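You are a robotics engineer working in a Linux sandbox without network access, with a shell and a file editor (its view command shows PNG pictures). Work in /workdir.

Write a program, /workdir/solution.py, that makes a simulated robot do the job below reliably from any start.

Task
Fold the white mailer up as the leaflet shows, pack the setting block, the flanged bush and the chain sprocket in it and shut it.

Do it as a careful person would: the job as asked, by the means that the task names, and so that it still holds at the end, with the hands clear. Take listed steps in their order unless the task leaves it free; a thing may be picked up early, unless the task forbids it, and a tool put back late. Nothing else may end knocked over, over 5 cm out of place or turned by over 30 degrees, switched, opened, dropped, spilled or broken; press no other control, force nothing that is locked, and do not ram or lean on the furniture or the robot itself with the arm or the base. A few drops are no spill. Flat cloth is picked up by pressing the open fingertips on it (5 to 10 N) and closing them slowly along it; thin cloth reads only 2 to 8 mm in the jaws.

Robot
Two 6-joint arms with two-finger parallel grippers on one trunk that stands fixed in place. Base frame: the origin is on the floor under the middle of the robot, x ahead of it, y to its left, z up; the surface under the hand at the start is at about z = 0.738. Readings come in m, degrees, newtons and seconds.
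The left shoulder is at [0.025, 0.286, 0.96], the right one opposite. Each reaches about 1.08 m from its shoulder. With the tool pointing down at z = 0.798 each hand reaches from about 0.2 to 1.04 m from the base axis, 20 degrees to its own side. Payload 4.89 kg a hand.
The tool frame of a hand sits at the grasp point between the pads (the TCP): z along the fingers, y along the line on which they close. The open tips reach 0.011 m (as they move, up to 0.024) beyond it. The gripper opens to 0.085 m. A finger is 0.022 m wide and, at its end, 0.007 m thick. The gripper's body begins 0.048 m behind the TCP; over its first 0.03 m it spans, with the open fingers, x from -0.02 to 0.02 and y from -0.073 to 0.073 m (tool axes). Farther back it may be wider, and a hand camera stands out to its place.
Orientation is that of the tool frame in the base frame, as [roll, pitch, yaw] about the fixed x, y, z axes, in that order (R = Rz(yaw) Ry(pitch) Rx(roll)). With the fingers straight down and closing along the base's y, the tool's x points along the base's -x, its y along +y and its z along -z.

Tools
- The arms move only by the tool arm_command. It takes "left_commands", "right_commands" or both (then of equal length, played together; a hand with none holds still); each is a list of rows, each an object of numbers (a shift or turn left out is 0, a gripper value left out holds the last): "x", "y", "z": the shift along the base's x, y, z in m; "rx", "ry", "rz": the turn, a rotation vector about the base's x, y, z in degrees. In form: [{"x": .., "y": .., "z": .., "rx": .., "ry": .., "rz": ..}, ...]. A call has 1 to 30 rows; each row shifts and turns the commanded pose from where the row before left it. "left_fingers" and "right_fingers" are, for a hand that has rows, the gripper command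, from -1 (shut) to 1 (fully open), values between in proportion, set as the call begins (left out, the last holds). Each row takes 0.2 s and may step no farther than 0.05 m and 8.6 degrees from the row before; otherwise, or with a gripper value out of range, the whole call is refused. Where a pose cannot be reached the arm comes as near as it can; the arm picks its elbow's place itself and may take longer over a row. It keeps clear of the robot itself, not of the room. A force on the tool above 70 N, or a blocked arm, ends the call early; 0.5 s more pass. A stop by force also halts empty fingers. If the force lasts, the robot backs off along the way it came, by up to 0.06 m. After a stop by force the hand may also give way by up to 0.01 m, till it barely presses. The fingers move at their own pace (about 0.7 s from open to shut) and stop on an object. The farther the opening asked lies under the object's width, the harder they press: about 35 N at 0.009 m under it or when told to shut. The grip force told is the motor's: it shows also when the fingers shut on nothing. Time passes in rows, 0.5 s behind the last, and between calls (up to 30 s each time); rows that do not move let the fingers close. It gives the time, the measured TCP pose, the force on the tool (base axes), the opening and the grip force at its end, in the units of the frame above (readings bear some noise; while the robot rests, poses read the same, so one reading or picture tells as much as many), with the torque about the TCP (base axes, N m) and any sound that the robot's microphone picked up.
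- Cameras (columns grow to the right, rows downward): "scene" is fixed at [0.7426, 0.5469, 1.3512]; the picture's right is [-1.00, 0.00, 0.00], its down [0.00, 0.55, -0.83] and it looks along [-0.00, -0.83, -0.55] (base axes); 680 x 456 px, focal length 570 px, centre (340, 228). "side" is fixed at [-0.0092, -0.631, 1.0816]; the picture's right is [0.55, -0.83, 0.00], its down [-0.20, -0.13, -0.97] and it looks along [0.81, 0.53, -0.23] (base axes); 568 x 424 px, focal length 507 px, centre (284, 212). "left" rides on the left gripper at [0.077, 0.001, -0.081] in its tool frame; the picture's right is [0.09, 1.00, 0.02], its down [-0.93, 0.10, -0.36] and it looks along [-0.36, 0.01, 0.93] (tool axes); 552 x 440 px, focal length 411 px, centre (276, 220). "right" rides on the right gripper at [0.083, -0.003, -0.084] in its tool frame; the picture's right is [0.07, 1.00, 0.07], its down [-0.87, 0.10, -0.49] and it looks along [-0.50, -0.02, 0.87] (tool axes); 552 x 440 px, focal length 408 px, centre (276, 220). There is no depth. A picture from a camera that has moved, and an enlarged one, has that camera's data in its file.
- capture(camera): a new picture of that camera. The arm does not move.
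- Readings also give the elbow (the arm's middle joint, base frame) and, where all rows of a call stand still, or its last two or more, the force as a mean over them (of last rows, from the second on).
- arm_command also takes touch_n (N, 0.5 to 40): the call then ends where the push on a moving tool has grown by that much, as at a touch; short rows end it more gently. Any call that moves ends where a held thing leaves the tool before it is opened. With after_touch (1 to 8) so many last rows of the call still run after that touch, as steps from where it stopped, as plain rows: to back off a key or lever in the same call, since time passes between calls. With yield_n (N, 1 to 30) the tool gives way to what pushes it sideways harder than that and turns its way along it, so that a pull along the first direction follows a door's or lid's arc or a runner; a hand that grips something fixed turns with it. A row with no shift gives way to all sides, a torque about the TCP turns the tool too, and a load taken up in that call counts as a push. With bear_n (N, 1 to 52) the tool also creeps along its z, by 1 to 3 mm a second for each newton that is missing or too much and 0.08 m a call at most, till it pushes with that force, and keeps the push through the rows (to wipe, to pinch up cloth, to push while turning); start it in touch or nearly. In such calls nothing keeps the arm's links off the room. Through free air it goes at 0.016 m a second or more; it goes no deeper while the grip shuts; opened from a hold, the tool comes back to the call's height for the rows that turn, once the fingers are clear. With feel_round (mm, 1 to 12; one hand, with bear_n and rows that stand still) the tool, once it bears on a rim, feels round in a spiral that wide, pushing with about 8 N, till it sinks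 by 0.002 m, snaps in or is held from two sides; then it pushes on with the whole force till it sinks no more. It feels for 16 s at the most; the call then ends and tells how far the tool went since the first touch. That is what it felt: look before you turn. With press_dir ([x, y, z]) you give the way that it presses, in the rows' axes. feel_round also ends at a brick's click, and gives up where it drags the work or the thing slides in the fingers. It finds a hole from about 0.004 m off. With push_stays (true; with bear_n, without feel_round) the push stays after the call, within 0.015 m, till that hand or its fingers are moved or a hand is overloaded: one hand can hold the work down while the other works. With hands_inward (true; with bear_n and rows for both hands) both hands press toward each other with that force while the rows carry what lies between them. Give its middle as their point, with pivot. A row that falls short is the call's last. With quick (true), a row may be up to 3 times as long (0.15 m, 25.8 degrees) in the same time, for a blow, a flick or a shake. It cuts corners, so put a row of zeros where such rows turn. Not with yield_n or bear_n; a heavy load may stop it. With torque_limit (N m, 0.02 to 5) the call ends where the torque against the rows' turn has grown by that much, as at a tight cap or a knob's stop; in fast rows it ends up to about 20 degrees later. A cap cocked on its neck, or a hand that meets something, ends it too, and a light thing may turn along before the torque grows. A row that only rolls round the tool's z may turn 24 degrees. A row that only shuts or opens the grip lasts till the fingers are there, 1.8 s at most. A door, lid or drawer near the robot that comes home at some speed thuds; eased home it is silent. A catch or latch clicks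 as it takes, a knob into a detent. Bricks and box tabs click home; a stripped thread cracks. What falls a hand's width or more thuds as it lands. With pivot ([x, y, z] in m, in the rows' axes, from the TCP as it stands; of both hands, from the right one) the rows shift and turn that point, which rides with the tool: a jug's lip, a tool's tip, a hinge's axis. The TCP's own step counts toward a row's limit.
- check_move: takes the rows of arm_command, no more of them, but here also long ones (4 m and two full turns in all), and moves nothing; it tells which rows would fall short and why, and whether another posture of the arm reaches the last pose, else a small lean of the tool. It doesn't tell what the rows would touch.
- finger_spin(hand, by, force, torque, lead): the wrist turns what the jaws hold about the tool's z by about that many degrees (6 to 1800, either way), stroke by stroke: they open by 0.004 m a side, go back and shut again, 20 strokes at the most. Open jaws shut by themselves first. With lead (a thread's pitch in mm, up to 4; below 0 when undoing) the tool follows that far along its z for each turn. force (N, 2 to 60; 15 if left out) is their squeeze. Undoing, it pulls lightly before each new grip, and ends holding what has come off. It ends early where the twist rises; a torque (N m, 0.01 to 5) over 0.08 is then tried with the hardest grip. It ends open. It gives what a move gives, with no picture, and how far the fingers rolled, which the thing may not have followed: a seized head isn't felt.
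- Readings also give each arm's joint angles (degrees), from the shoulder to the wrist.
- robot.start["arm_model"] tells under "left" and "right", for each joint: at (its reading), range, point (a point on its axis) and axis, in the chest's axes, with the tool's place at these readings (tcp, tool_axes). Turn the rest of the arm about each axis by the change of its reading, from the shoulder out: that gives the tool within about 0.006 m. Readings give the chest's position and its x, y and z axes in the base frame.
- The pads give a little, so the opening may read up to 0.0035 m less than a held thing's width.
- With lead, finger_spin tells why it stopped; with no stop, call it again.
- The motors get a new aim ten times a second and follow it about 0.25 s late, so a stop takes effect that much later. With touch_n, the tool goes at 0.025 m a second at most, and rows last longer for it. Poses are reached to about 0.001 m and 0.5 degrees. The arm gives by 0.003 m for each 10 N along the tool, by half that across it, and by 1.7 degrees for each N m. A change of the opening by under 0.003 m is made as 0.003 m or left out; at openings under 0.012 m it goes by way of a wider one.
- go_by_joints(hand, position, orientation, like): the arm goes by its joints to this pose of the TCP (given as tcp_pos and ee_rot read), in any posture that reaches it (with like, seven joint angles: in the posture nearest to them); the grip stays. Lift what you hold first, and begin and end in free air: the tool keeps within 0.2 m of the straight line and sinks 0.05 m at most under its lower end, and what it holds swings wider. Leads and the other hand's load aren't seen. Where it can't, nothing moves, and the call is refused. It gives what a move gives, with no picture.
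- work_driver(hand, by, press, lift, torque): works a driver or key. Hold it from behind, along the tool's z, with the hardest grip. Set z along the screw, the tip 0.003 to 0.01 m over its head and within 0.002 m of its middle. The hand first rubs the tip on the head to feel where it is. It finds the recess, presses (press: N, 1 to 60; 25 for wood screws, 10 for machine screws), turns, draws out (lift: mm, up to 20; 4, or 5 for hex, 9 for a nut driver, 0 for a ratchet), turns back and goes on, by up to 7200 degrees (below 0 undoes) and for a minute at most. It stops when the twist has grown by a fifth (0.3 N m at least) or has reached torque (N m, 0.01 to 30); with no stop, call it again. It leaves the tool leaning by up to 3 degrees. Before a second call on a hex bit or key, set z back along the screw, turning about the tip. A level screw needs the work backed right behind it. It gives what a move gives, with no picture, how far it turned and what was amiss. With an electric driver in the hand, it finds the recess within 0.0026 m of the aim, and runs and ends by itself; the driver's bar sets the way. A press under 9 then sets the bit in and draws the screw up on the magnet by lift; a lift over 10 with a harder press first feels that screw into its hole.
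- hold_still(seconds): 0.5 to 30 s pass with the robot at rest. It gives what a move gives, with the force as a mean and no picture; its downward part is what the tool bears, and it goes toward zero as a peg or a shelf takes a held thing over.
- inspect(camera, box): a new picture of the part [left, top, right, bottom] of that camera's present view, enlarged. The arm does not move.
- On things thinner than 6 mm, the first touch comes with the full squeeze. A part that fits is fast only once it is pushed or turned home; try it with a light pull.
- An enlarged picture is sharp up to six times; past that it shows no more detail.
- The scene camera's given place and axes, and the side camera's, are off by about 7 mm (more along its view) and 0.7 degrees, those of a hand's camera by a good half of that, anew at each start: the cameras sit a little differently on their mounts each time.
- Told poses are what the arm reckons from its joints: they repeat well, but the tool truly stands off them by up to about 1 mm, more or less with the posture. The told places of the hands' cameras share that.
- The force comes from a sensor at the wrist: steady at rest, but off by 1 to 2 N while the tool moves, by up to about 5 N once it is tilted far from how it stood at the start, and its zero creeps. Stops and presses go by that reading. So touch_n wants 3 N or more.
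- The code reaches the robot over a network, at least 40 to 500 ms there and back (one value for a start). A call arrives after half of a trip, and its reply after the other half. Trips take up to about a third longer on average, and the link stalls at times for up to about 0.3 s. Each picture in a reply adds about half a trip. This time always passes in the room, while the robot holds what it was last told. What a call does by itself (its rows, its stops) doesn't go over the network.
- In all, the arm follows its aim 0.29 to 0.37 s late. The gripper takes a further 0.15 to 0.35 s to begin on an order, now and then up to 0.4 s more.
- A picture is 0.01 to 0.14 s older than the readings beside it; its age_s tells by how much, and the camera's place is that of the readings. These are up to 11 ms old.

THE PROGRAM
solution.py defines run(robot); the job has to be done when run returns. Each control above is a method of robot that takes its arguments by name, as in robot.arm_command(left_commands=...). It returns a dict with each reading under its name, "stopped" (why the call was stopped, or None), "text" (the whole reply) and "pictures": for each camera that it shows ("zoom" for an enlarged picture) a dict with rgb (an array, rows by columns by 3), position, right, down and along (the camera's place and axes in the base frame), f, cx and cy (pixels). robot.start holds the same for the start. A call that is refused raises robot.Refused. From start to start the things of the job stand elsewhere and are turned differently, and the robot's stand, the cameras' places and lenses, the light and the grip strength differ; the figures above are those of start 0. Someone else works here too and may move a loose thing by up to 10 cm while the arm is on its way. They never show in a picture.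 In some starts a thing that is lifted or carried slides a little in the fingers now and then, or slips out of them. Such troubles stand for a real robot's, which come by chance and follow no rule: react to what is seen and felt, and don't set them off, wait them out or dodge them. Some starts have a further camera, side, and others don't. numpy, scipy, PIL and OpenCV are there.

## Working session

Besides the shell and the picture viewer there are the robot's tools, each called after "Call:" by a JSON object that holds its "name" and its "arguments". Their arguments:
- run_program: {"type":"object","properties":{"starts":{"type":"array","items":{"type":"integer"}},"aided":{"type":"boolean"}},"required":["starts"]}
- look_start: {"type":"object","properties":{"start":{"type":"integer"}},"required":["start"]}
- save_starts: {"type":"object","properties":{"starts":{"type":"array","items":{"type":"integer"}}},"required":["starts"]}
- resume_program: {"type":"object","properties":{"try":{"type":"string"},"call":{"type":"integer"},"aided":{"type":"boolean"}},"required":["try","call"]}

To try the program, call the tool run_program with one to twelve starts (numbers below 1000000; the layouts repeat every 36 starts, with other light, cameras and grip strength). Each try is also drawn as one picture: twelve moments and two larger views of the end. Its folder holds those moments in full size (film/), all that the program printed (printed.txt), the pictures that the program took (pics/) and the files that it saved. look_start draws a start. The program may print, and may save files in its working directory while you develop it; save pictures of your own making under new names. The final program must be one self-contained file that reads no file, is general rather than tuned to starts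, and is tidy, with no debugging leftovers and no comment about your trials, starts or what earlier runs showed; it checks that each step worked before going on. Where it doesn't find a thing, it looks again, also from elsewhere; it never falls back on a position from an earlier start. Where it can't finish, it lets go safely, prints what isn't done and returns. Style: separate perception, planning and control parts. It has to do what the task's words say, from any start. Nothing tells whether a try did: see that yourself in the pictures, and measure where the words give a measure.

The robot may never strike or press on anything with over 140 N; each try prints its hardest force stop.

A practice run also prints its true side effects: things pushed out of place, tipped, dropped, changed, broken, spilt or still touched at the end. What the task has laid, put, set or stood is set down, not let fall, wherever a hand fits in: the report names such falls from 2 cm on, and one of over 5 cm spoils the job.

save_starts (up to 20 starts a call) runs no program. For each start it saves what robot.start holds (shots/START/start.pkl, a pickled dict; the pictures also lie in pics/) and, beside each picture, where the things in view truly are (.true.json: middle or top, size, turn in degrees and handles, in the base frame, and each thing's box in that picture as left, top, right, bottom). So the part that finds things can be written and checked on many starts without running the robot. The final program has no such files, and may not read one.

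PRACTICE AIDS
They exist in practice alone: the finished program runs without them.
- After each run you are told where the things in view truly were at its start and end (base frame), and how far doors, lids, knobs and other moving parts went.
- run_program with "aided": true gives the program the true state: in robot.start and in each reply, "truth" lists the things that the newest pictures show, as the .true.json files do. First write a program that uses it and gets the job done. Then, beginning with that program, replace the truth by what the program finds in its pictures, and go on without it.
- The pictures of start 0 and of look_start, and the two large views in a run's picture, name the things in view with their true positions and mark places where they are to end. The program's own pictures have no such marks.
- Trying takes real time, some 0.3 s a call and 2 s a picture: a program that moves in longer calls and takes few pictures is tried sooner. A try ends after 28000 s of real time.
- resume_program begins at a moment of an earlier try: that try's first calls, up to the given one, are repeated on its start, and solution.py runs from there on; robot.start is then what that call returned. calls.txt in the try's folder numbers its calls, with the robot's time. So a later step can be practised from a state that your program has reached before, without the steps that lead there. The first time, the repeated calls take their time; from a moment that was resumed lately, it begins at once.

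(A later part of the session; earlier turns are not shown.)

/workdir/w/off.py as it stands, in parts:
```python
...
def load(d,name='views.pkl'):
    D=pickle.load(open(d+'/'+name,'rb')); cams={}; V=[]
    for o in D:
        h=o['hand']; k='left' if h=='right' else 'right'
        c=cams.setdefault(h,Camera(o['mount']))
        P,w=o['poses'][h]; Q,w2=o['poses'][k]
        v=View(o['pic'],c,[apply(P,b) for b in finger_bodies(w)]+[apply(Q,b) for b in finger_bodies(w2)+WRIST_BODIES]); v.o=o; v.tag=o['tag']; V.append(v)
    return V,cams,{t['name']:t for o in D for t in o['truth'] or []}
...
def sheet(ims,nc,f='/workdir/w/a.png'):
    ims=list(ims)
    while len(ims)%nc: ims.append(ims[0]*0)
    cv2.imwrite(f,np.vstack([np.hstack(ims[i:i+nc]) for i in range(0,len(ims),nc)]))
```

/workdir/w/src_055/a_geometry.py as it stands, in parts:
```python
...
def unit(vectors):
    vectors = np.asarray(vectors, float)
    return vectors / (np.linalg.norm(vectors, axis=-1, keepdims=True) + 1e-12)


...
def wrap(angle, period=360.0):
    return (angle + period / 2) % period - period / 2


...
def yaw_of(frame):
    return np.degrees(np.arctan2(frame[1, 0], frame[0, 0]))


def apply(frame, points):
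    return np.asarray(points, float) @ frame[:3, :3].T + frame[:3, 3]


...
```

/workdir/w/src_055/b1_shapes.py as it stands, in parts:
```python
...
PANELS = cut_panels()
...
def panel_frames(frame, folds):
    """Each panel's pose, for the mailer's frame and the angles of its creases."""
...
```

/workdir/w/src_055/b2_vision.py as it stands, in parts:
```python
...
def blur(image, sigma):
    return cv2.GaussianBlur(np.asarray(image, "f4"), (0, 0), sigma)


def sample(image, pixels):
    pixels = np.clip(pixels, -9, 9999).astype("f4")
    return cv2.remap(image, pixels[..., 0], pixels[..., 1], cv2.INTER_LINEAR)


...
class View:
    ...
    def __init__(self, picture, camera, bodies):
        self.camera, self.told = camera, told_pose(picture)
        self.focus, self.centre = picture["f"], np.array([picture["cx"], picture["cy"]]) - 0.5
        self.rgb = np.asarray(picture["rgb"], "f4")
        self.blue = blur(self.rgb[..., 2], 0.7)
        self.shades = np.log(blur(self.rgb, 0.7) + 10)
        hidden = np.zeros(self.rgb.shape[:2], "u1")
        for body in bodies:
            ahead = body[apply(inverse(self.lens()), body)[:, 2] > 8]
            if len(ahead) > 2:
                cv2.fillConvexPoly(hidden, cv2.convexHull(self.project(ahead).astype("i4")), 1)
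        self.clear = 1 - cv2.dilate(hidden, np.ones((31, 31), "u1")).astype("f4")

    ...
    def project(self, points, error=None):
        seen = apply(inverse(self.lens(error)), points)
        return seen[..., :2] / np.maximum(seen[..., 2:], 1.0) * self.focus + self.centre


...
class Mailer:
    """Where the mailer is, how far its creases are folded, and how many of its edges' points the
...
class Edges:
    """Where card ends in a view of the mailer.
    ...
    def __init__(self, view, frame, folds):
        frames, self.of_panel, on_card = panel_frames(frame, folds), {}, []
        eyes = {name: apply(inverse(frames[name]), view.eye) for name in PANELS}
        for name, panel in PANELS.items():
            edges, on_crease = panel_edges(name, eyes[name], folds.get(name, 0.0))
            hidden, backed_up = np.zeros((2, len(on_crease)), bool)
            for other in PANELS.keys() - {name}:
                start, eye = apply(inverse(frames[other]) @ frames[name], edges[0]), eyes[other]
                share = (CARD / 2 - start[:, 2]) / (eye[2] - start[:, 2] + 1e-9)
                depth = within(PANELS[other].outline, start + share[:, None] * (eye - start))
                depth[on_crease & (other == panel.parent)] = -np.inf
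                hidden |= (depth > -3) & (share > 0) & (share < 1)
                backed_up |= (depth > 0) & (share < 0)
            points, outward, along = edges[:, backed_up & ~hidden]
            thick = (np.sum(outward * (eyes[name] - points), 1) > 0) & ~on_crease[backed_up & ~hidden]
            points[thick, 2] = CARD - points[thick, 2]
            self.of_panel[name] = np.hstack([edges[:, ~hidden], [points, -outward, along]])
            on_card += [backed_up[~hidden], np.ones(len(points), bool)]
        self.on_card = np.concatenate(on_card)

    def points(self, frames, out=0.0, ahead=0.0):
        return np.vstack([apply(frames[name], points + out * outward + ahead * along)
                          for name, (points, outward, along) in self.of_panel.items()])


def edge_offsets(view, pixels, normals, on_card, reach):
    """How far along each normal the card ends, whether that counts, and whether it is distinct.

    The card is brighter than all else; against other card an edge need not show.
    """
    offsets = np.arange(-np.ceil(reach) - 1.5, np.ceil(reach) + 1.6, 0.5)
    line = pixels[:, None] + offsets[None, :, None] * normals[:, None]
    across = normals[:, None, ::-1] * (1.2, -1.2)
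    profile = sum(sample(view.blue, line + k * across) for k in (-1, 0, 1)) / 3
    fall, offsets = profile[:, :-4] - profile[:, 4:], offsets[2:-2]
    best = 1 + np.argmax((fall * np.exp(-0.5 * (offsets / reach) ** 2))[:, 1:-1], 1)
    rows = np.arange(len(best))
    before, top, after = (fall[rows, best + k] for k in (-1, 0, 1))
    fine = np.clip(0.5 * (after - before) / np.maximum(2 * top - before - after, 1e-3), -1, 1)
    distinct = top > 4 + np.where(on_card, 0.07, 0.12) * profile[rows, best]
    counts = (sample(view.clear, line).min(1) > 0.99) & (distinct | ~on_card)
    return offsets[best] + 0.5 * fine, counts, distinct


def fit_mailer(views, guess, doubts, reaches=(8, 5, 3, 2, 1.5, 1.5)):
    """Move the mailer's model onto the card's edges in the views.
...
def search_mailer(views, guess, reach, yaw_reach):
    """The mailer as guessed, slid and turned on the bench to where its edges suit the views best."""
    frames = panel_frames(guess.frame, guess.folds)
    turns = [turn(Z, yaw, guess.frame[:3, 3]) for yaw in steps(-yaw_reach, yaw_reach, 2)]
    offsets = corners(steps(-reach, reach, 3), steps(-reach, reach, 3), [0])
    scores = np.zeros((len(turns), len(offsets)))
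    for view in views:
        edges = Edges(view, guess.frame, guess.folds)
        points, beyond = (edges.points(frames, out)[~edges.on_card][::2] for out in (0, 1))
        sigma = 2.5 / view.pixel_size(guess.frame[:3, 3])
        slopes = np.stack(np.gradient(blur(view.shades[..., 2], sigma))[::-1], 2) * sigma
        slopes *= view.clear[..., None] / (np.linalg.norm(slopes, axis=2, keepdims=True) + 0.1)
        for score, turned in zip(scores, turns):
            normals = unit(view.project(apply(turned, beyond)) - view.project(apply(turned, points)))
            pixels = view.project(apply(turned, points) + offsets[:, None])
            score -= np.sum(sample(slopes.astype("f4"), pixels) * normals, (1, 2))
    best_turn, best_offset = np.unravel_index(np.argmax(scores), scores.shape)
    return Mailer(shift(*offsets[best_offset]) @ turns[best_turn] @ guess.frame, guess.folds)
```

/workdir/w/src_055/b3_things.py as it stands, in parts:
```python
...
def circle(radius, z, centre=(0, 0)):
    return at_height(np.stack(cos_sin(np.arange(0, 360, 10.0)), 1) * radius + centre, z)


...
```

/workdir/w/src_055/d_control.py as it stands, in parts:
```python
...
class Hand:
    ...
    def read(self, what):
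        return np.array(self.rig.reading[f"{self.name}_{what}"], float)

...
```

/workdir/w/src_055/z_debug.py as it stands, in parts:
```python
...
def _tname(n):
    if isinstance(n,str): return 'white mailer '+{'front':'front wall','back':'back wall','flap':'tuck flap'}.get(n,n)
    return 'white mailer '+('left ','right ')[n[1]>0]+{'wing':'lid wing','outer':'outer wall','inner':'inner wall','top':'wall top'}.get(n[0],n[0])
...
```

```bash
cd /workdir && cat w/off.py w/t6.py w/t5.py w/ov.py w/build.sh; ls runs | tail -20
```

```text
import glob,pickle,sys,time
src=''.join(open(f).read() for f in sorted(glob.glob('/workdir/src/[abc]*.py')) if 'b0' not in f)
exec(compile(src,'src','exec'))
np.set_printoptions(precision=2,suppress=True,linewidth=170)
def load(d,name='views.pkl'):
    D=pickle.load(open(d+'/'+name,'rb')); cams={}; V=[]
    for o in D:
        h=o['hand']; k='left' if h=='right' else 'right'
        c=cams.setdefault(h,Camera(o['mount']))
        P,w=o['poses'][h]; Q,w2=o['poses'][k]
        v=View(o['pic'],c,[apply(P,b) for b in finger_bodies(w)]+[apply(Q,b) for b in finger_bodies(w2)+WRIST_BODIES]); v.o=o; v.tag=o['tag']; V.append(v)
    return V,cams,{t['name']:t for o in D for t in o['truth'] or []}
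def overlay(v,m,k=2):
    im=cv2.resize((v.rgb*(0.6+0.4*v.clear[...,None]))[:,:,::-1].astype('u1'),None,fx=k,fy=k,interpolation=cv2.INTER_CUBIC)
    fr=panel_frames(m.frame,m.folds)
    if 1:
        for u in v.project(Edges(v,m.frame,m.folds).points(fr)): cv2.circle(im,tuple(int(x) for x in np.clip(np.round((u+.5)*k-.5),-9,9999)),1,(0,0,255),-1)
    return im
def sheet(ims,nc,f='/workdir/w/a.png'):
    ims=list(ims)
    while len(ims)%nc: ims.append(ims[0]*0)
    cv2.imwrite(f,np.vstack([np.hstack(ims[i:i+nc]) for i in range(0,len(ims),nc)]))
exec(open('/workdir/w/off.py').read())
z=open('src/z_debug.py').read(); exec(z[z.index('_short='):z.index('class _P')])
np.set_printoptions(precision=1)
for pat in sys.argv[1:]:
  for d in sorted(glob.glob('runs/'+pat+'*')):
    V,cams,T=load(d); G={}
    for i,v in enumerate(V):
        if 'guess' in v.o and v.o['guess'][2]: G.setdefault(id(v.o['guess']),[]).append(v); v.i=i
    for vs in G.values():
        vs=vs[:2]; v=vs[0]; v.camera.error=v.o['error']; F,folds,creases,cases=v.o['guess']
        R=sorted([fit_mailer(vs,search_mailer(vs,Mailer(F,{**folds,**c}),9,4),{"x": 8, "y": 8, "yaw": 4,**{n:8 for n in creases}}) for c in cases],key=lambda m:-m.evidence); m=R[0]
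        T={t['name']:t for v in vs for t in v.o['truth'] or []}; s=''
        if 'white mailer' in T:
            E=[apply(m.frame,(0,0,1.5))-np.array(T['white mailer']['centre'])*1000]+[apply(m.frame,PANELS[k].hinge)-np.array(T[_tname(k)]['pivot'])*1000 for k in ('front','back',('outer',1),('outer',-1)) if _tname(k) in T]
            s=f" err {m.frame[:3,:3].T@np.mean(E,0)} {wrap(yaw_of(m.frame)-T['white mailer']['yaw']):.1f}"
        print(d[5:],v.i,[r.evidence.item() for r in R[:2]],'%.2f'%m.agreement,s,*[f"{_short(k)}={m.folds[k]:.1f}"+(f"/{T[_tname(k)]['now']:.1f}" if _tname(k) in T else '') for k in creases])
exec(open('/workdir/w/off.py').read())
d=glob.glob('runs/'+sys.argv[1]+'*')[0]; V,cams,T=load(d); ims=[]
vs=[V[int(a)] for a in sys.argv[2:]]; v=vs[0]; v.camera.error=v.o['error']; F,folds,creases,cases=v.o['guess']; R=[]
for c in cases:
    t=time.time(); g=search_mailer(vs,Mailer(F,{**folds,**c}),9,4); m=fit_mailer(vs,g,{"x": 8, "y": 8, "yaw": 4,**{n:8 for n in creases}})
    print(list(c.values()),(inverse(F)@m.frame)[:2,3],m.evidence,round(m.agreement,2),[round(m.folds[n]) for n in creases],'%.1f'%(time.time()-t)); R.append(m)
m=max(R,key=lambda m:m.evidence); sheet([overlay(v,m,1.3) for v in vs],2)
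exec(open('/workdir/w/off.py').read())
d=glob.glob('runs/'+sys.argv[1]+'*')[0]; V,cams,T=load(d); ims=[]
for a in sys.argv[2:]:
    v=V[int(a)]; v.camera.error=v.o['error']; f=v.o.get('fit') or v.o.get('guess')
    ims.append(overlay(v,Mailer(*f[:2]),1.5) if f else cv2.resize(v.rgb[:,:,::-1].astype('u1'),None,fx=1.5,fy=1.5))
sheet(ims,min(2,len(ims)))
cd /workdir; cat src/[a-e]*.py > solution.py
[ "$1" = final ] || cat src/z_debug.py >> solution.py
[ -f "$1" ] && echo "RESUME='$(cat $1)'" >> solution.py && echo $1
[ -n "$LAST" ] && echo "LAST='$LAST'" >> solution.py
[ -f "$2" ] && cat $2 >> solution.py
python -m py_compile solution.py
050_start28
051_start28
052_start28
052_start30
053_start28
053_start30
054_start28
055_start30
055_start4
056_start37
056_start38
056_start39
056_start41
056_start42
056_start43
057_start37
057_start38
057_start39
057_start41
057_start42
```

```bash
cd /workdir && (time python w/t6.py 056 > w/base056.txt) 2>&1 | grep real & cd /workdir && (time python w/t6.py 057 > w/base057.txt) 2>&1 | grep real; wait; cut -c1-170 /workdir/w/base057.txt | grep -E 'start(38|37)'
```

```text
real	0m57.284s
real	0m59.475s
057_start37 30 [796, 505] 0.99  err [-0.3 -0.2 -1.2] -0.1 front=-0.2/0.0 back=0.1/0.0
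057_start37 32 [803, 349] 0.88  err [-0.1 -0.  -1.2] 0.0 front=82.1/82.3 back=0.2/-0.0
057_start37 34 [677, 310] 0.87  err [-1.4  0.  -1.2] -0.5 front=79.0/79.5 back=80.4/80.0
057_start37 36 [450] 0.86  err [ 0.4  0.9 -1.2] -0.0 front=81.5/82.3 back=76.5/76.4
057_start37 38 [258] 0.78  err [-0.9  0.1 -1.2] -0.2 front=81.2/82.2 back=76.6/76.4
057_start37 40 [431, 310] 0.89  err [-1.2 -0.4 -1.2] -0.0 front=78.1/78.6 back=76.7/76.7 rfear=94.9/94.7 rbear=98.2/98.1
057_start37 42 [303] 0.85  err [ 0.3  0.9 -1.2] 0.0 front=79.9/80.9 back=76.7/76.6
057_start37 44 [430, 355] 0.94  err [ 0.2  0.7 -1.2] 0.3 front=84.1/84.4 back=75.2/75.5 lfear=95.9/95.9 lbear=98.2/98.1
057_start37 46 [122] 0.61  err [-1.2  0.2 -1.5] 0.3 front=81.4/83.9 back=77.7/76.2
057_start37 50 [313] 0.81  err [-1.  -0.  -1.2] 0.4 front=90.1/89.4 back=84.5/85.1
057_start37 52 [159, 55] 0.73  err [-1.6  0.5 -1.2] 0.2 front=88.8/89.6 back=85.3/85.5
057_start37 54 [151, 34] 0.72  err [-1.4  0.6 -1.2] 0.1 front=89.0/89.6 back=85.3/85.5
057_start37 56 [82, -5] 0.64  err [-1.3 -0.1 -2. ] 0.3 front=86.0/89.2 back=90.6/88.8
057_start37 58 [78, -4] 0.64  err [-1.2 -0.1 -1.7] 0.3 front=85.8/89.1 back=90.6/88.8
057_start38 32 [698, 474] 0.98  err [0.1 0.  0.1] 0.3 front=0.0/0.0 back=0.0/0.0
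057_start38 34 [817, 363] 0.88  err [0.3 0.1 0.1] 0.3 front=82.2/82.1 back=0.2/-0.0
057_start38 36 [627, 132] 0.84  err [0.9 0.2 0.1] 0.1 front=78.5/78.9 back=80.2/80.0
057_start38 38 [338] 0.77  err [-0.9  0.9 -0. ] 0.0 front=81.5/82.1 back=77.3/77.3
057_start38 40 [264] 0.85  err [-0.4  0.6 -0. ] 0.1 front=81.2/82.1 back=77.2/77.3
057_start38 42 [388, 301] 0.94  err [ 0.6  0.4 -0. ] 0.1 front=76.9/77.6 back=74.8/75.0 lfear=97.0/97.2 lbear=98.1/97.8
057_start38 44 [252] 0.78  err [-0.5  0.6 -0. ] 0.1 front=80.6/81.7 back=74.9/74.9
057_start38 46 [351, 287] 0.84  err [-1.1  0.5 -0. ] 0.2 front=85.0/85.6 back=74.2/74.6 rfear=99.3/99.2 rbear=95.9/95.5
057_start38 48 [380] 0.90  err [ 0.1  0.2 -0. ] -0.1 front=81.8/82.2 back=74.2/74.6
057_start38 50 [381] 0.93  err [ 0.5  0.5 -0.3] -0.1 front=90.6/90.4 back=85.3/86.0
057_start38 52 [199, 40] 0.85  err [ 0.3 -0.  -0. ] -0.2 front=89.6/90.5 back=85.7/86.2
057_start38 54 [222] 0.72  err [-0.9  0.1 -0. ] 0.0 front=90.5/90.6 back=87.6/87.9
057_start38 56 [180, 56] 0.72  err [-0.9  0.  -0.3] -0.0 front=90.4/90.6 back=88.0/88.3
057_start38 58 [240, 60] 0.79  err [-0.6  0.6 -0.3] -0.1 front=90.2/90.5 back=88.2/88.4
057_start38 60 [226] 0.79  err [-0.1  0.4 -0. ] -0.1 front=90.2/90.5 back=89.6/89.2 lid=-1.5/-0.3
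057_start38 65 [239] 0.79  err [-0.2  0.2 -0. ] 0.4 front=89.9/90.5 back=90.2/89.3 lid=-2.2/-0.3
057_start38 70 [225] 0.72  err [-0.2  0.3 -0. ] 0.5 front=90.2/90.5 back=89.4/89.3 lid=-0.6/-0.3
057_start38 75 [130] 0.59  err [ 0.   0.5 -0. ] 0.5 lid=-0.5/-0.3 flap=-1.3/0.0 lwing=0.6/-0.2 rwing=-0.1/0.1
057_start38 77 [107, 58] 0.58  err [-0.1  0.5 -0. ] 0.1 lid=-1.3/0.3 flap=48.1/47.0 lwing=3.1/-0.2 rwing=2.3/0.4
057_start38 81 [200, 124] 0.65  err [-0.3  0.3 -0. ] 0.4 lid=0.9/0.8 flap=45.1/47.0 lwing=91.2/92.1 rwing=1.0/0.4
057_start38 83 [261, 169] 0.70  err [-0.1  0.5 -0. ] 0.6 lid=0.8/0.0 flap=43.9/45.4 lwing=91.5/92.1 rwing=92.5/92.5
057_start38 85 [69, 67] 0.55  err [-0.1 -0.4 -0. ] -0.1 lid=83.1/80.0 flap=82.0/97.9 lwing=91.5/92.1 rwing=92.6/92.5
057_start38 89 [80, 69] 0.56  err [ 0.  -1.1 -0. ] -0.3 lid=94.4/91.5 flap=89.0/87.9 lwing=91.5/92.1 rwing=92.5/92.5
057_start38 93 [77, 65] 0.56  err [-0.1 -0.8 -0. ] -0.2 lid=94.4/91.5 flap=89.0/87.9 lwing=91.5/92.1 rwing=92.5/92.5
057_start38 97 [79, 58] 0.56  err [-0.1 -0.9 -0. ] -0.2 lid=94.4/91.5 flap=89.0/87.9 lwing=91.5/92.1 rwing=92.5/92.5
057_start38 101 [95, 51] 0.57  err [-0.2 -0.9 -0. ] -0.2 lid=94.4/91.5 flap=89.0/87.9 lwing=91.5/92.1 rwing=92.5/92.5
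057_start38 105 [145, 104] 0.61  err [ 0.2 -1.1 -0. ] -0.2 lid=94.1/91.5 flap=89.0/87.9 lwing=91.5/92.1 rwing=92.5/92.5
```

```bash
cd /workdir && cat > w/hm.py <<'EOF'
exec(open('/workdir/w/off.py').read())
z=open('src/z_debug.py').read(); exec(z[z.index('_short='):z.index('class _P')])
# hit/miss overlay at the TRUE folds
def truemodel(vs):
    v=vs[0]; F,folds,creases,cases=v.o['guess']; f=v.o.get('fit') or v.o['guess']
    T={t['name']:t for v in vs for t in v.o['truth'] or []}
    folds=dict(f[1]); folds.update({k:T[_tname(k)]['now'] for k in PANELS if k!='base' and _tname(k) in T})
    return Mailer(f[0],folds)
def hm(v,m,k=1.5,crop=None):
    im=cv2.resize((v.rgb*(0.6+0.4*v.clear[...,None]))[:,:,::-1].astype('u1'),None,fx=k,fy=k,interpolation=cv2.INTER_CUBIC)
    fr=panel_frames(m.frame,m.folds); e=Edges(v,m.frame,m.folds)
    here,ah,out=[v.project(e.points(fr,*a)) for a in ((0,0),(0,1),(1,0))]
    n=unit((ah-here)[:,::-1]*(1,-1)); n*=np.sign(np.sum(n*(out-here),1,keepdims=True))
    off,seen,dist=edge_offsets(v,here,n,e.on_card,2.0)
    for u,o,s,d,c in zip(here,off,seen,dist,e.on_card):
        col=(255,200,0) if not s else (0,0,255) if not d else (0,160,255) if abs(o)>1.2 else (0,200,0)
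        if s and c and col==(0,160,255): col=(255,0,255)
        cv2.circle(im,tuple(int(x) for x in np.clip(np.round((u+.5)*k-.5),-9,9999)),2 if s else 1,col,-1)
    return im
if __name__=='__main__':
    d=glob.glob('runs/'+sys.argv[1]+'*')[0]; V,cams,T=load(d); ims=[]
    for a in sys.argv[2:]:
        v=V[int(a)]; v.camera.error=v.o['error']; v.camera.wood=v.o['wood']
        ims.append(hm(v,truemodel([u for u in V if u.o.get('guess') is v.o['guess']])))
    sheet(ims,2)
EOF
python w/hm.py 057_start38 75 76 89 90
```

```text
(no output)
```

View /workdir/w/a.png

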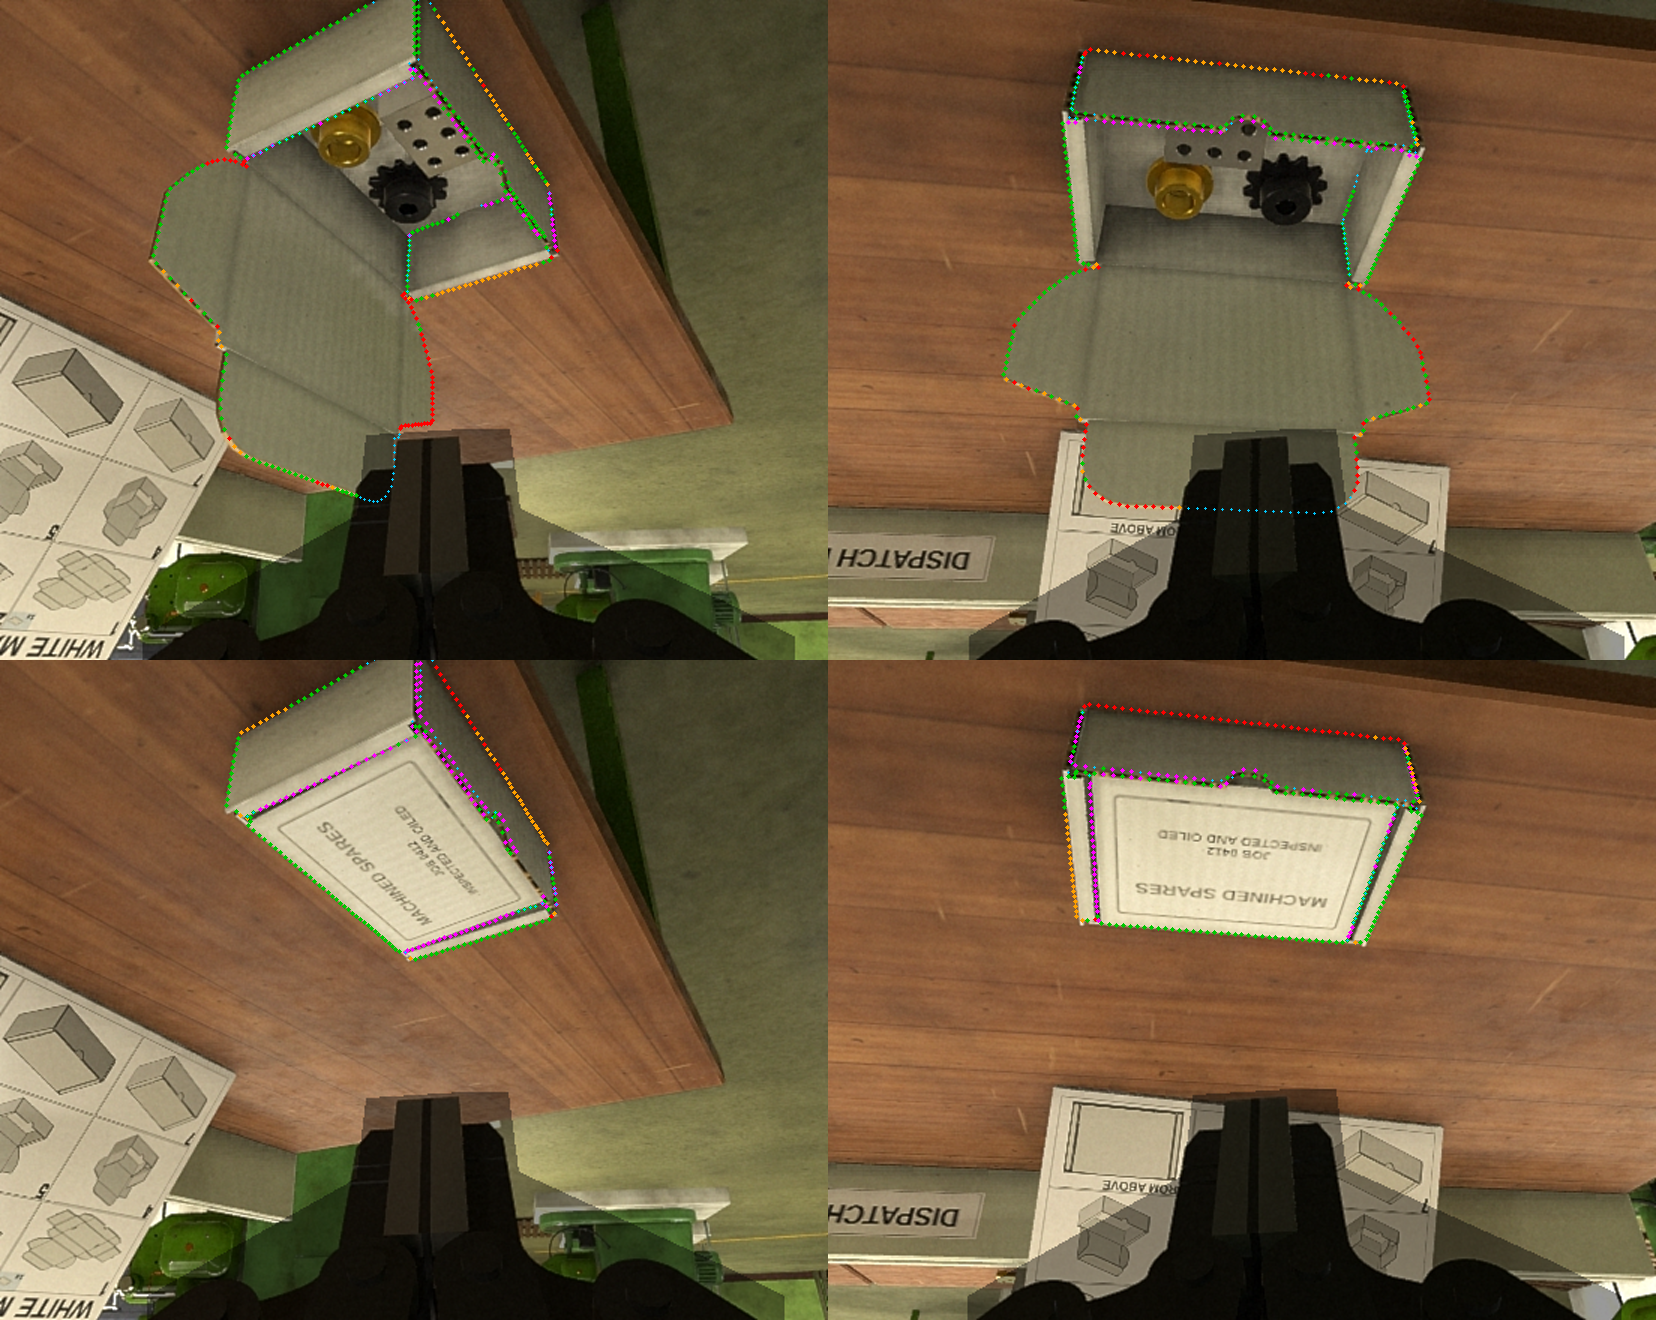

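```bash
cd /workdir && cp -r src w/src_057 && python - <<'EOF'
import re
p='src/b2_vision.py'; s=open(p).read()
s=s.replace("self.blue = blur(self.rgb[..., 2], 0.7)","self.whiteness = blur(self.rgb @ (-0.5, 0.5, 0.5), 0.7)  # about nil for wood in any light")
s=s.replace("sample(view.blue, line","sample(view.whiteness, line")
s=s.replace("distinct = top > 4 + np.where","distinct = top > 2 + np.where")
s=s.replace("blur(view.shades[..., 2], sigma))[::-1]","blur(np.log(np.maximum(view.whiteness, 0) + 10), sigma))[::-1]")
open(p,'w').write(s)
EOF
python w/t6.py 056 > w/n056.txt & cd /workdir; python w/t6.py 057 > w/n057.txt; wait; cut -c1-170 /workdir/w/n057.txt | grep -E 'start(38|37)'; python w/hm.py 057_start38 75 76 89 90
```

```text
057_start37 30 [799, 505] 0.99  err [-0.3 -0.2 -1.2] -0.1 front=-0.3/0.0 back=0.1/0.0
057_start37 32 [808, 349] 0.88  err [-0.2 -0.  -1.2] 0.0 front=82.1/82.3 back=0.3/-0.0
057_start37 34 [689, 315] 0.87  err [-1.3  0.  -1.2] -0.5 front=79.1/79.5 back=80.4/80.0
057_start37 36 [463] 0.86  err [ 0.4  1.  -1.2] -0.0 front=81.6/82.3 back=76.5/76.4
057_start37 38 [297] 0.82  err [-0.9  0.2 -1.2] -0.2 front=81.2/82.2 back=76.6/76.4
057_start37 40 [470, 361] 0.92  err [-1.2 -0.4 -1.2] -0.1 front=78.2/78.6 back=76.7/76.7 rfear=94.9/94.7 rbear=98.3/98.1
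057_start37 42 [321] 0.87  err [ 0.3  0.9 -1.2] 0.0 front=80.0/80.9 back=76.7/76.6
057_start37 44 [442, 374] 0.95  err [ 0.2  0.7 -1.2] 0.3 front=84.1/84.4 back=75.2/75.5 lfear=96.0/95.9 lbear=98.2/98.1
057_start37 46 [143] 0.63  err [-1.1  0.4 -1.5] 0.2 front=81.4/83.9 back=77.6/76.2
057_start37 50 [371] 0.86  err [-1.1  0.2 -1.2] 0.3 front=89.9/89.4 back=84.6/85.1
057_start37 52 [214, 124] 0.80  err [-1.6  0.4 -1.2] 0.2 front=88.8/89.6 back=85.3/85.5
057_start37 54 [188, 91] 0.76  err [-1.3  0.4 -1.2] 0.2 front=89.1/89.6 back=85.3/85.5
057_start37 56 [121, 39] 0.71  err [-1.3 -0.1 -2. ] 0.3 front=86.0/89.2 back=90.5/88.8
057_start37 58 [121, 33] 0.71  err [-1.3 -0.1 -1.7] 0.4 front=85.9/89.1 back=90.4/88.8
057_start38 32 [696, 476] 0.98  err [0.1 0.  0.1] 0.3 front=-0.0/0.0 back=0.0/0.0
057_start38 34 [825, 367] 0.88  err [0.3 0.1 0.1] 0.3 front=82.2/82.1 back=0.2/-0.0
057_start38 36 [650, 158] 0.85  err [0.9 0.3 0.1] 0.1 front=78.5/78.9 back=80.2/80.0
057_start38 38 [367] 0.79  err [-0.9  0.9 -0. ] 0.0 front=81.5/82.1 back=77.3/77.3
057_start38 40 [289] 0.87  err [-0.4  0.6 -0. ] 0.1 front=81.3/82.1 back=77.3/77.3
057_start38 42 [404, 313] 0.94  err [ 0.5  0.4 -0. ] 0.1 front=77.1/77.6 back=74.9/75.0 lfear=97.2/97.2 lbear=98.2/97.8
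057_start38 44 [292] 0.81  err [-0.5  0.7 -0. ] 0.0 front=80.6/81.7 back=75.0/74.9
057_start38 46 [390, 310] 0.87  err [-1.1  0.6 -0. ] 0.1 front=85.4/85.6 back=74.3/74.6 rfear=99.6/99.2 rbear=96.0/95.5
057_start38 48 [420] 0.93  err [ 0.1  0.3 -0. ] -0.1 front=81.8/82.2 back=74.2/74.6
057_start38 50 [397] 0.94  err [ 0.5  0.6 -0.3] -0.0 front=90.6/90.4 back=85.4/86.0
057_start38 52 [230, 66] 0.90  err [ 0.2 -0.  -0. ] -0.2 front=89.7/90.5 back=85.7/86.2
057_start38 54 [251] 0.75  err [-0.9  0.2 -0. ] -0.0 front=90.5/90.6 back=87.6/87.9
057_start38 56 [208, 43] 0.75  err [-0.9 -0.  -0.3] -0.1 front=90.5/90.6 back=88.0/88.3
057_start38 58 [268, 96] 0.82  err [-0.7  0.6 -0.3] -0.1 front=90.2/90.5 back=88.2/88.4
057_start38 60 [295] 0.89  err [-0.   0.8 -0. ] 0.0 front=89.9/90.5 back=89.8/89.2 lid=-1.5/-0.3
057_start38 65 [330] 0.91  err [-0.2  0.4 -0. ] 0.5 front=89.8/90.5 back=90.2/89.3 lid=-2.2/-0.3
057_start38 70 [272] 0.76  err [-0.4  0.4 -0. ] 0.5 front=90.1/90.5 back=89.5/89.3 lid=-0.7/-0.3
057_start38 75 [368] 0.76  err [-0.   0.6 -0. ] 0.5 lid=-0.5/-0.3 flap=-0.6/0.0 lwing=0.2/-0.2 rwing=-0.0/0.1
057_start38 77 [333, 314] 0.75  err [-0.1  0.6 -0. ] 0.1 lid=-1.2/0.3 flap=47.7/47.0 lwing=1.6/-0.2 rwing=2.3/0.4
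057_start38 81 [381, 289] 0.80  err [-0.3  0.5 -0. ] 0.4 lid=1.3/0.8 flap=50.0/47.0 lwing=91.4/92.1 rwing=0.5/0.4
057_start38 83 [418, 308] 0.82  err [-0.2  0.6 -0. ] 0.5 lid=0.8/0.0 flap=47.9/45.4 lwing=91.4/92.1 rwing=92.7/92.5
057_start38 85 [131, 126] 0.60  err [-0.1 -0.3 -0. ] -0.2 lid=83.1/80.0 flap=93.5/97.9 lwing=91.5/92.1 rwing=92.6/92.5
057_start38 89 [69, 63] 0.55  err [ 0.1 -0.8 -0. ] -0.1 lid=85.6/91.5 flap=83.1/87.9 lwing=91.5/92.1 rwing=92.5/92.5
057_start38 93 [98, 80] 0.57  err [-0.1 -0.6 -0. ] -0.2 lid=94.3/91.5 flap=89.0/87.9 lwing=91.5/92.1 rwing=92.5/92.5
057_start38 97 [82, 79] 0.56  err [ 0.  -0.8 -0. ] -0.1 lid=86.3/91.5 flap=82.9/87.9 lwing=91.5/92.1 rwing=92.5/92.5
057_start38 101 [176, 71] 0.62  err [-0.2 -0.8 -0. ] -0.2 lid=94.1/91.5 flap=82.2/87.9 lwing=91.5/92.1 rwing=92.5/92.5
057_start38 105 [176, 121] 0.63  err [ 0.3 -0.9 -0. ] -0.2 lid=94.1/91.5 flap=89.0/87.9 lwing=91.5/92.1 rwing=92.5/92.5
```

View /workdir/w/a.png

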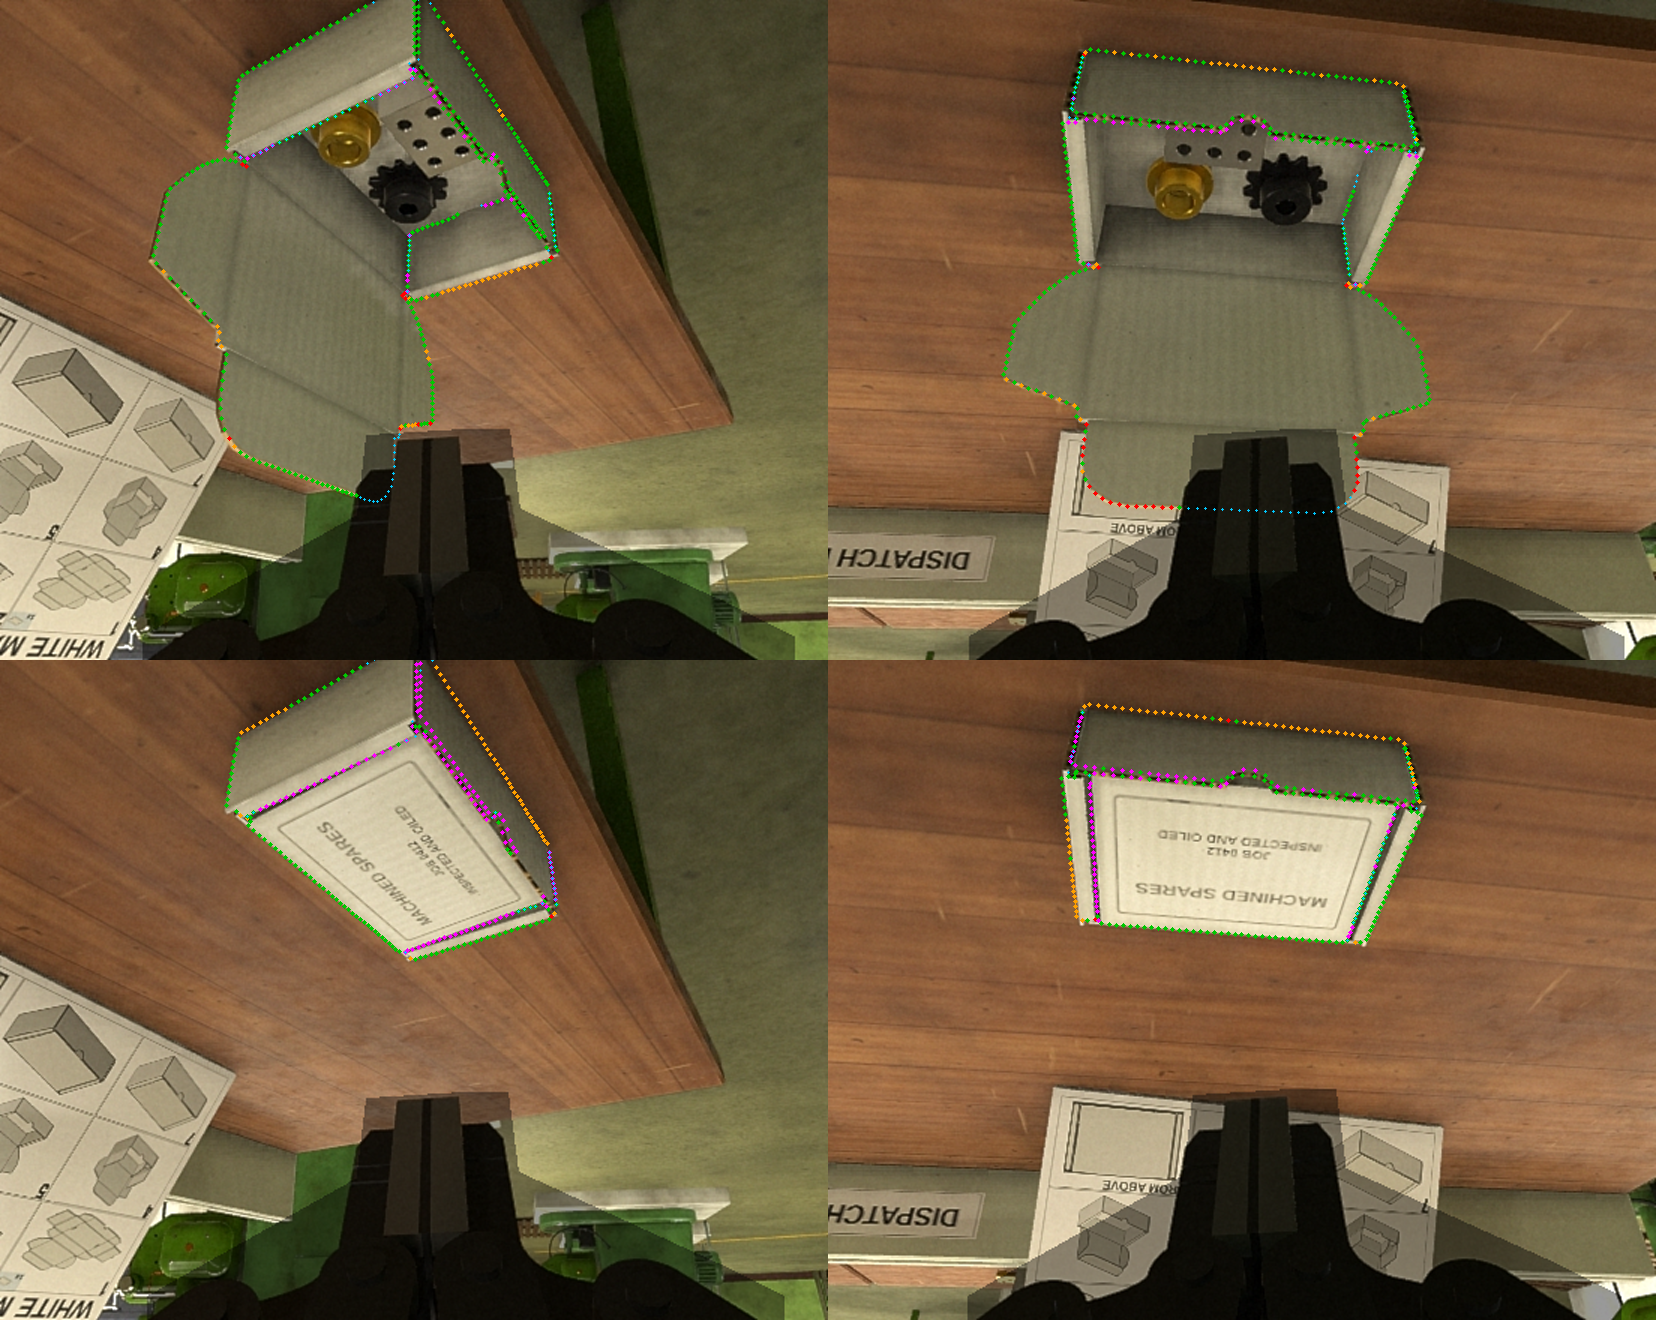

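```bash
cd /workdir && cat > w/t9.py <<'EOF'
# offline refit, summary per stage
exec(open('/workdir/w/off.py').read())
z=open('src/z_debug.py').read(); exec(z[z.index('_short='):z.index('class _P')])
from multiprocessing import Pool
cv2.setNumThreads(1)
def one(d):
    V,cams,T=load(d); G={}; out=[]
    for i,v in enumerate(V):
        if 'guess' in v.o and v.o['guess'][2]: G.setdefault(id(v.o['guess']),[]).append(v); v.i=i
    for vs in G.values():
        vs=vs[:2]; v=vs[0]; v.camera.error=v.o['error']; F,folds,creases,cases=v.o['guess']
        R=sorted([fit_mailer(vs,search_mailer(vs,Mailer(F,{**folds,**c}),9,4),{"x": 8, "y": 8, "yaw": 4,**{n:8 for n in creases}}) for c in cases],key=lambda m:-m.evidence); m=R[0]
        T={t['name']:t for v in vs for t in v.o['truth'] or []}; e={}
        if 'white mailer' in T:
            E=[apply(m.frame,(0,0,1.5))-np.array(T['white mailer']['centre'])*1000]+[apply(m.frame,PANELS[k].hinge)-np.array(T[_tname(k)]['pivot'])*1000 for k in ('front','back',('outer',1),('outer',-1)) if _tname(k) in T]
            e['x'],e['y'],_=m.frame[:3,:3].T@np.mean(E,0); e['yaw']=wrap(yaw_of(m.frame)-T['white mailer']['yaw'])
        for k in creases:
            if _tname(k) in T: n=k if isinstance(k,str) else k[0][-4:]; x=m.folds[k]-T[_tname(k)]['now']; e[n]=max(e.get(n,0),x,key=abs)
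        out.append((v.tag[0],d[5:]+':%d'%v.i,m.agreement,e))
    return out
if __name__=='__main__':
    with Pool(2) as p: R=sum(p.map(one,[d for pat in sys.argv[1:] for d in sorted(glob.glob('runs/'+pat+'*'))],1),[])
    for st in dict.fromkeys(r[0] for r in R):
        Q=[r for r in R if r[0]==st]; w=min(Q,key=lambda r:r[2])
        print(f"{st:15s} n{len(Q)} agr {np.mean([r[2] for r in Q]):.2f} min {w[2]:.2f} {w[1]}",*[f"{k} {np.sqrt(np.mean(np.square(x))):.1f}/{max(x,key=abs):.1f}" for k in dict.fromkeys(k for r in Q for k in r[3]) for x in [[r[3][k] for r in Q if k in r[3]]]])
EOF
export OMP_NUM_THREADS=1; python w/t9.py 056 057
python - <<'EOF'
p='src/b2_vision.py'; s=open(p).read()
s=s.replace("""                hidden |= (depth > -3) & (share > 0) & (share < 1)
""","""                hidden |= (depth > -3) & (share > 0) & (share < 1)
                hidden |= (depth > 0) & (np.abs(share) * np.linalg.norm(eye - start, axis=1) < 10)
""")
open(p,'w').write(s)
EOF
echo; python w/t9.py 056 057
```

```text
raise_walls     n33 agr 0.91 min 0.79 056_start42:39 x 0.5/-1.3 y 0.6/-1.5 yaw 0.4/-0.9 front 0.3/-0.6 back 0.3/0.6
turn_to_front   n11 agr 0.84 min 0.79 057_start38:38 x 0.5/-0.9 y 0.6/1.0 yaw 0.2/-0.6 front 0.7/-0.8 back 0.3/0.7
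fold_all_ears   n44 agr 0.85 min 0.62 057_start39:36 x 0.8/-1.9 y 0.7/2.1 yaw 0.4/-0.8 front 0.8/-2.0 back 0.3/0.9  ear 0.4/0.6
roll_sides      n47 agr 0.82 min 0.59 056_start43:50 x 1.0/-1.6 y 0.6/1.9 yaw 0.3/-0.7 front 1.0/-3.3 back 0.6/2.4
pack            n15 agr 0.80 min 0.74 057_start41:66 x 0.7/-1.7 y 0.7/1.9 yaw 0.3/-0.6 front 0.5/-0.9 back 0.6/1.2 lid 1.1/-1.9
fold_lid_edges  n20 agr 0.82 min 0.75 057_start38:77 x 0.5/-1.2 y 0.6/1.1 yaw 0.3/-0.6 lid 0.7/-1.5 flap 2.3/-4.2 wing 1.6/3.2
shut            n22 agr 0.68 min 0.55 057_start38:89 x 0.4/-1.3 y 1.0/1.8 yaw 0.3/0.7 lid 3.6/-5.9 flap 6.5/-17.6 wing 3.5/-7.1

raise_walls     n33 agr 0.91 min 0.79 056_start42:39 x 0.5/-1.3 y 0.5/-1.4 yaw 0.4/-0.8 front 0.4/-0.9 back 0.3/0.6
turn_to_front   n11 agr 0.85 min 0.80 057_start38:38 x 0.5/-0.9 y 0.7/1.0 yaw 0.2/-0.6 front 0.7/-0.9 back 0.3/0.8
fold_all_ears   n44 agr 0.86 min 0.64 057_start39:36 x 0.8/-1.9 y 0.8/2.2 yaw 0.4/-0.8 front 0.9/-2.0 back 0.3/0.9  ear 0.4/0.7
roll_sides      n47 agr 0.83 min 0.60 056_start43:50 x 1.0/-1.6 y 0.7/1.9 yaw 0.3/-0.7 front 1.0/-3.2 back 0.6/2.4
pack            n15 agr 0.83 min 0.76 056_start41:64 x 0.8/-1.7 y 1.1/2.3 yaw 0.3/-0.7 front 1.0/-1.4 back 1.0/1.7 lid 1.5/-2.1
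fold_lid_edges  n20 agr 0.81 min 0.74 057_start38:77 x 0.6/-1.2 y 0.6/1.1 yaw 0.3/-0.5 lid 0.8/1.6 flap 2.2/-4.4 wing 1.6/3.0
shut            n22 agr 0.68 min 0.53 057_start38:93 x 0.4/-1.3 y 1.1/1.8 yaw 0.3/0.6 lid 16.5/-50.5 flap 15.9/-44.4 wing 4.0/-8.2
```

```bash
cd /workdir && sed -i '/np.abs(share) \* np.linalg.norm(eye - start/d' src/b2_vision.py && cat > w/hm2.py <<'EOF'
__name__='x'
exec(open('/workdir/w/hm.py').read())
ims=[]
for a in sys.argv[1:]:
    r,i=a.split(':'); V,cams,T=load(glob.glob('runs/'+r+'*')[0])
    for j in i.split(','):
        v=V[int(j)]; v.camera.error=v.o['error']; ims.append(hm(v,truemodel([u for u in V if u.o.get('guess') is v.o['guess']]),1.3))
sheet(ims,2)
EOF
python w/hm2.py 057_start39:36,37 056_start43:50,51
```

```text
(no output)
```

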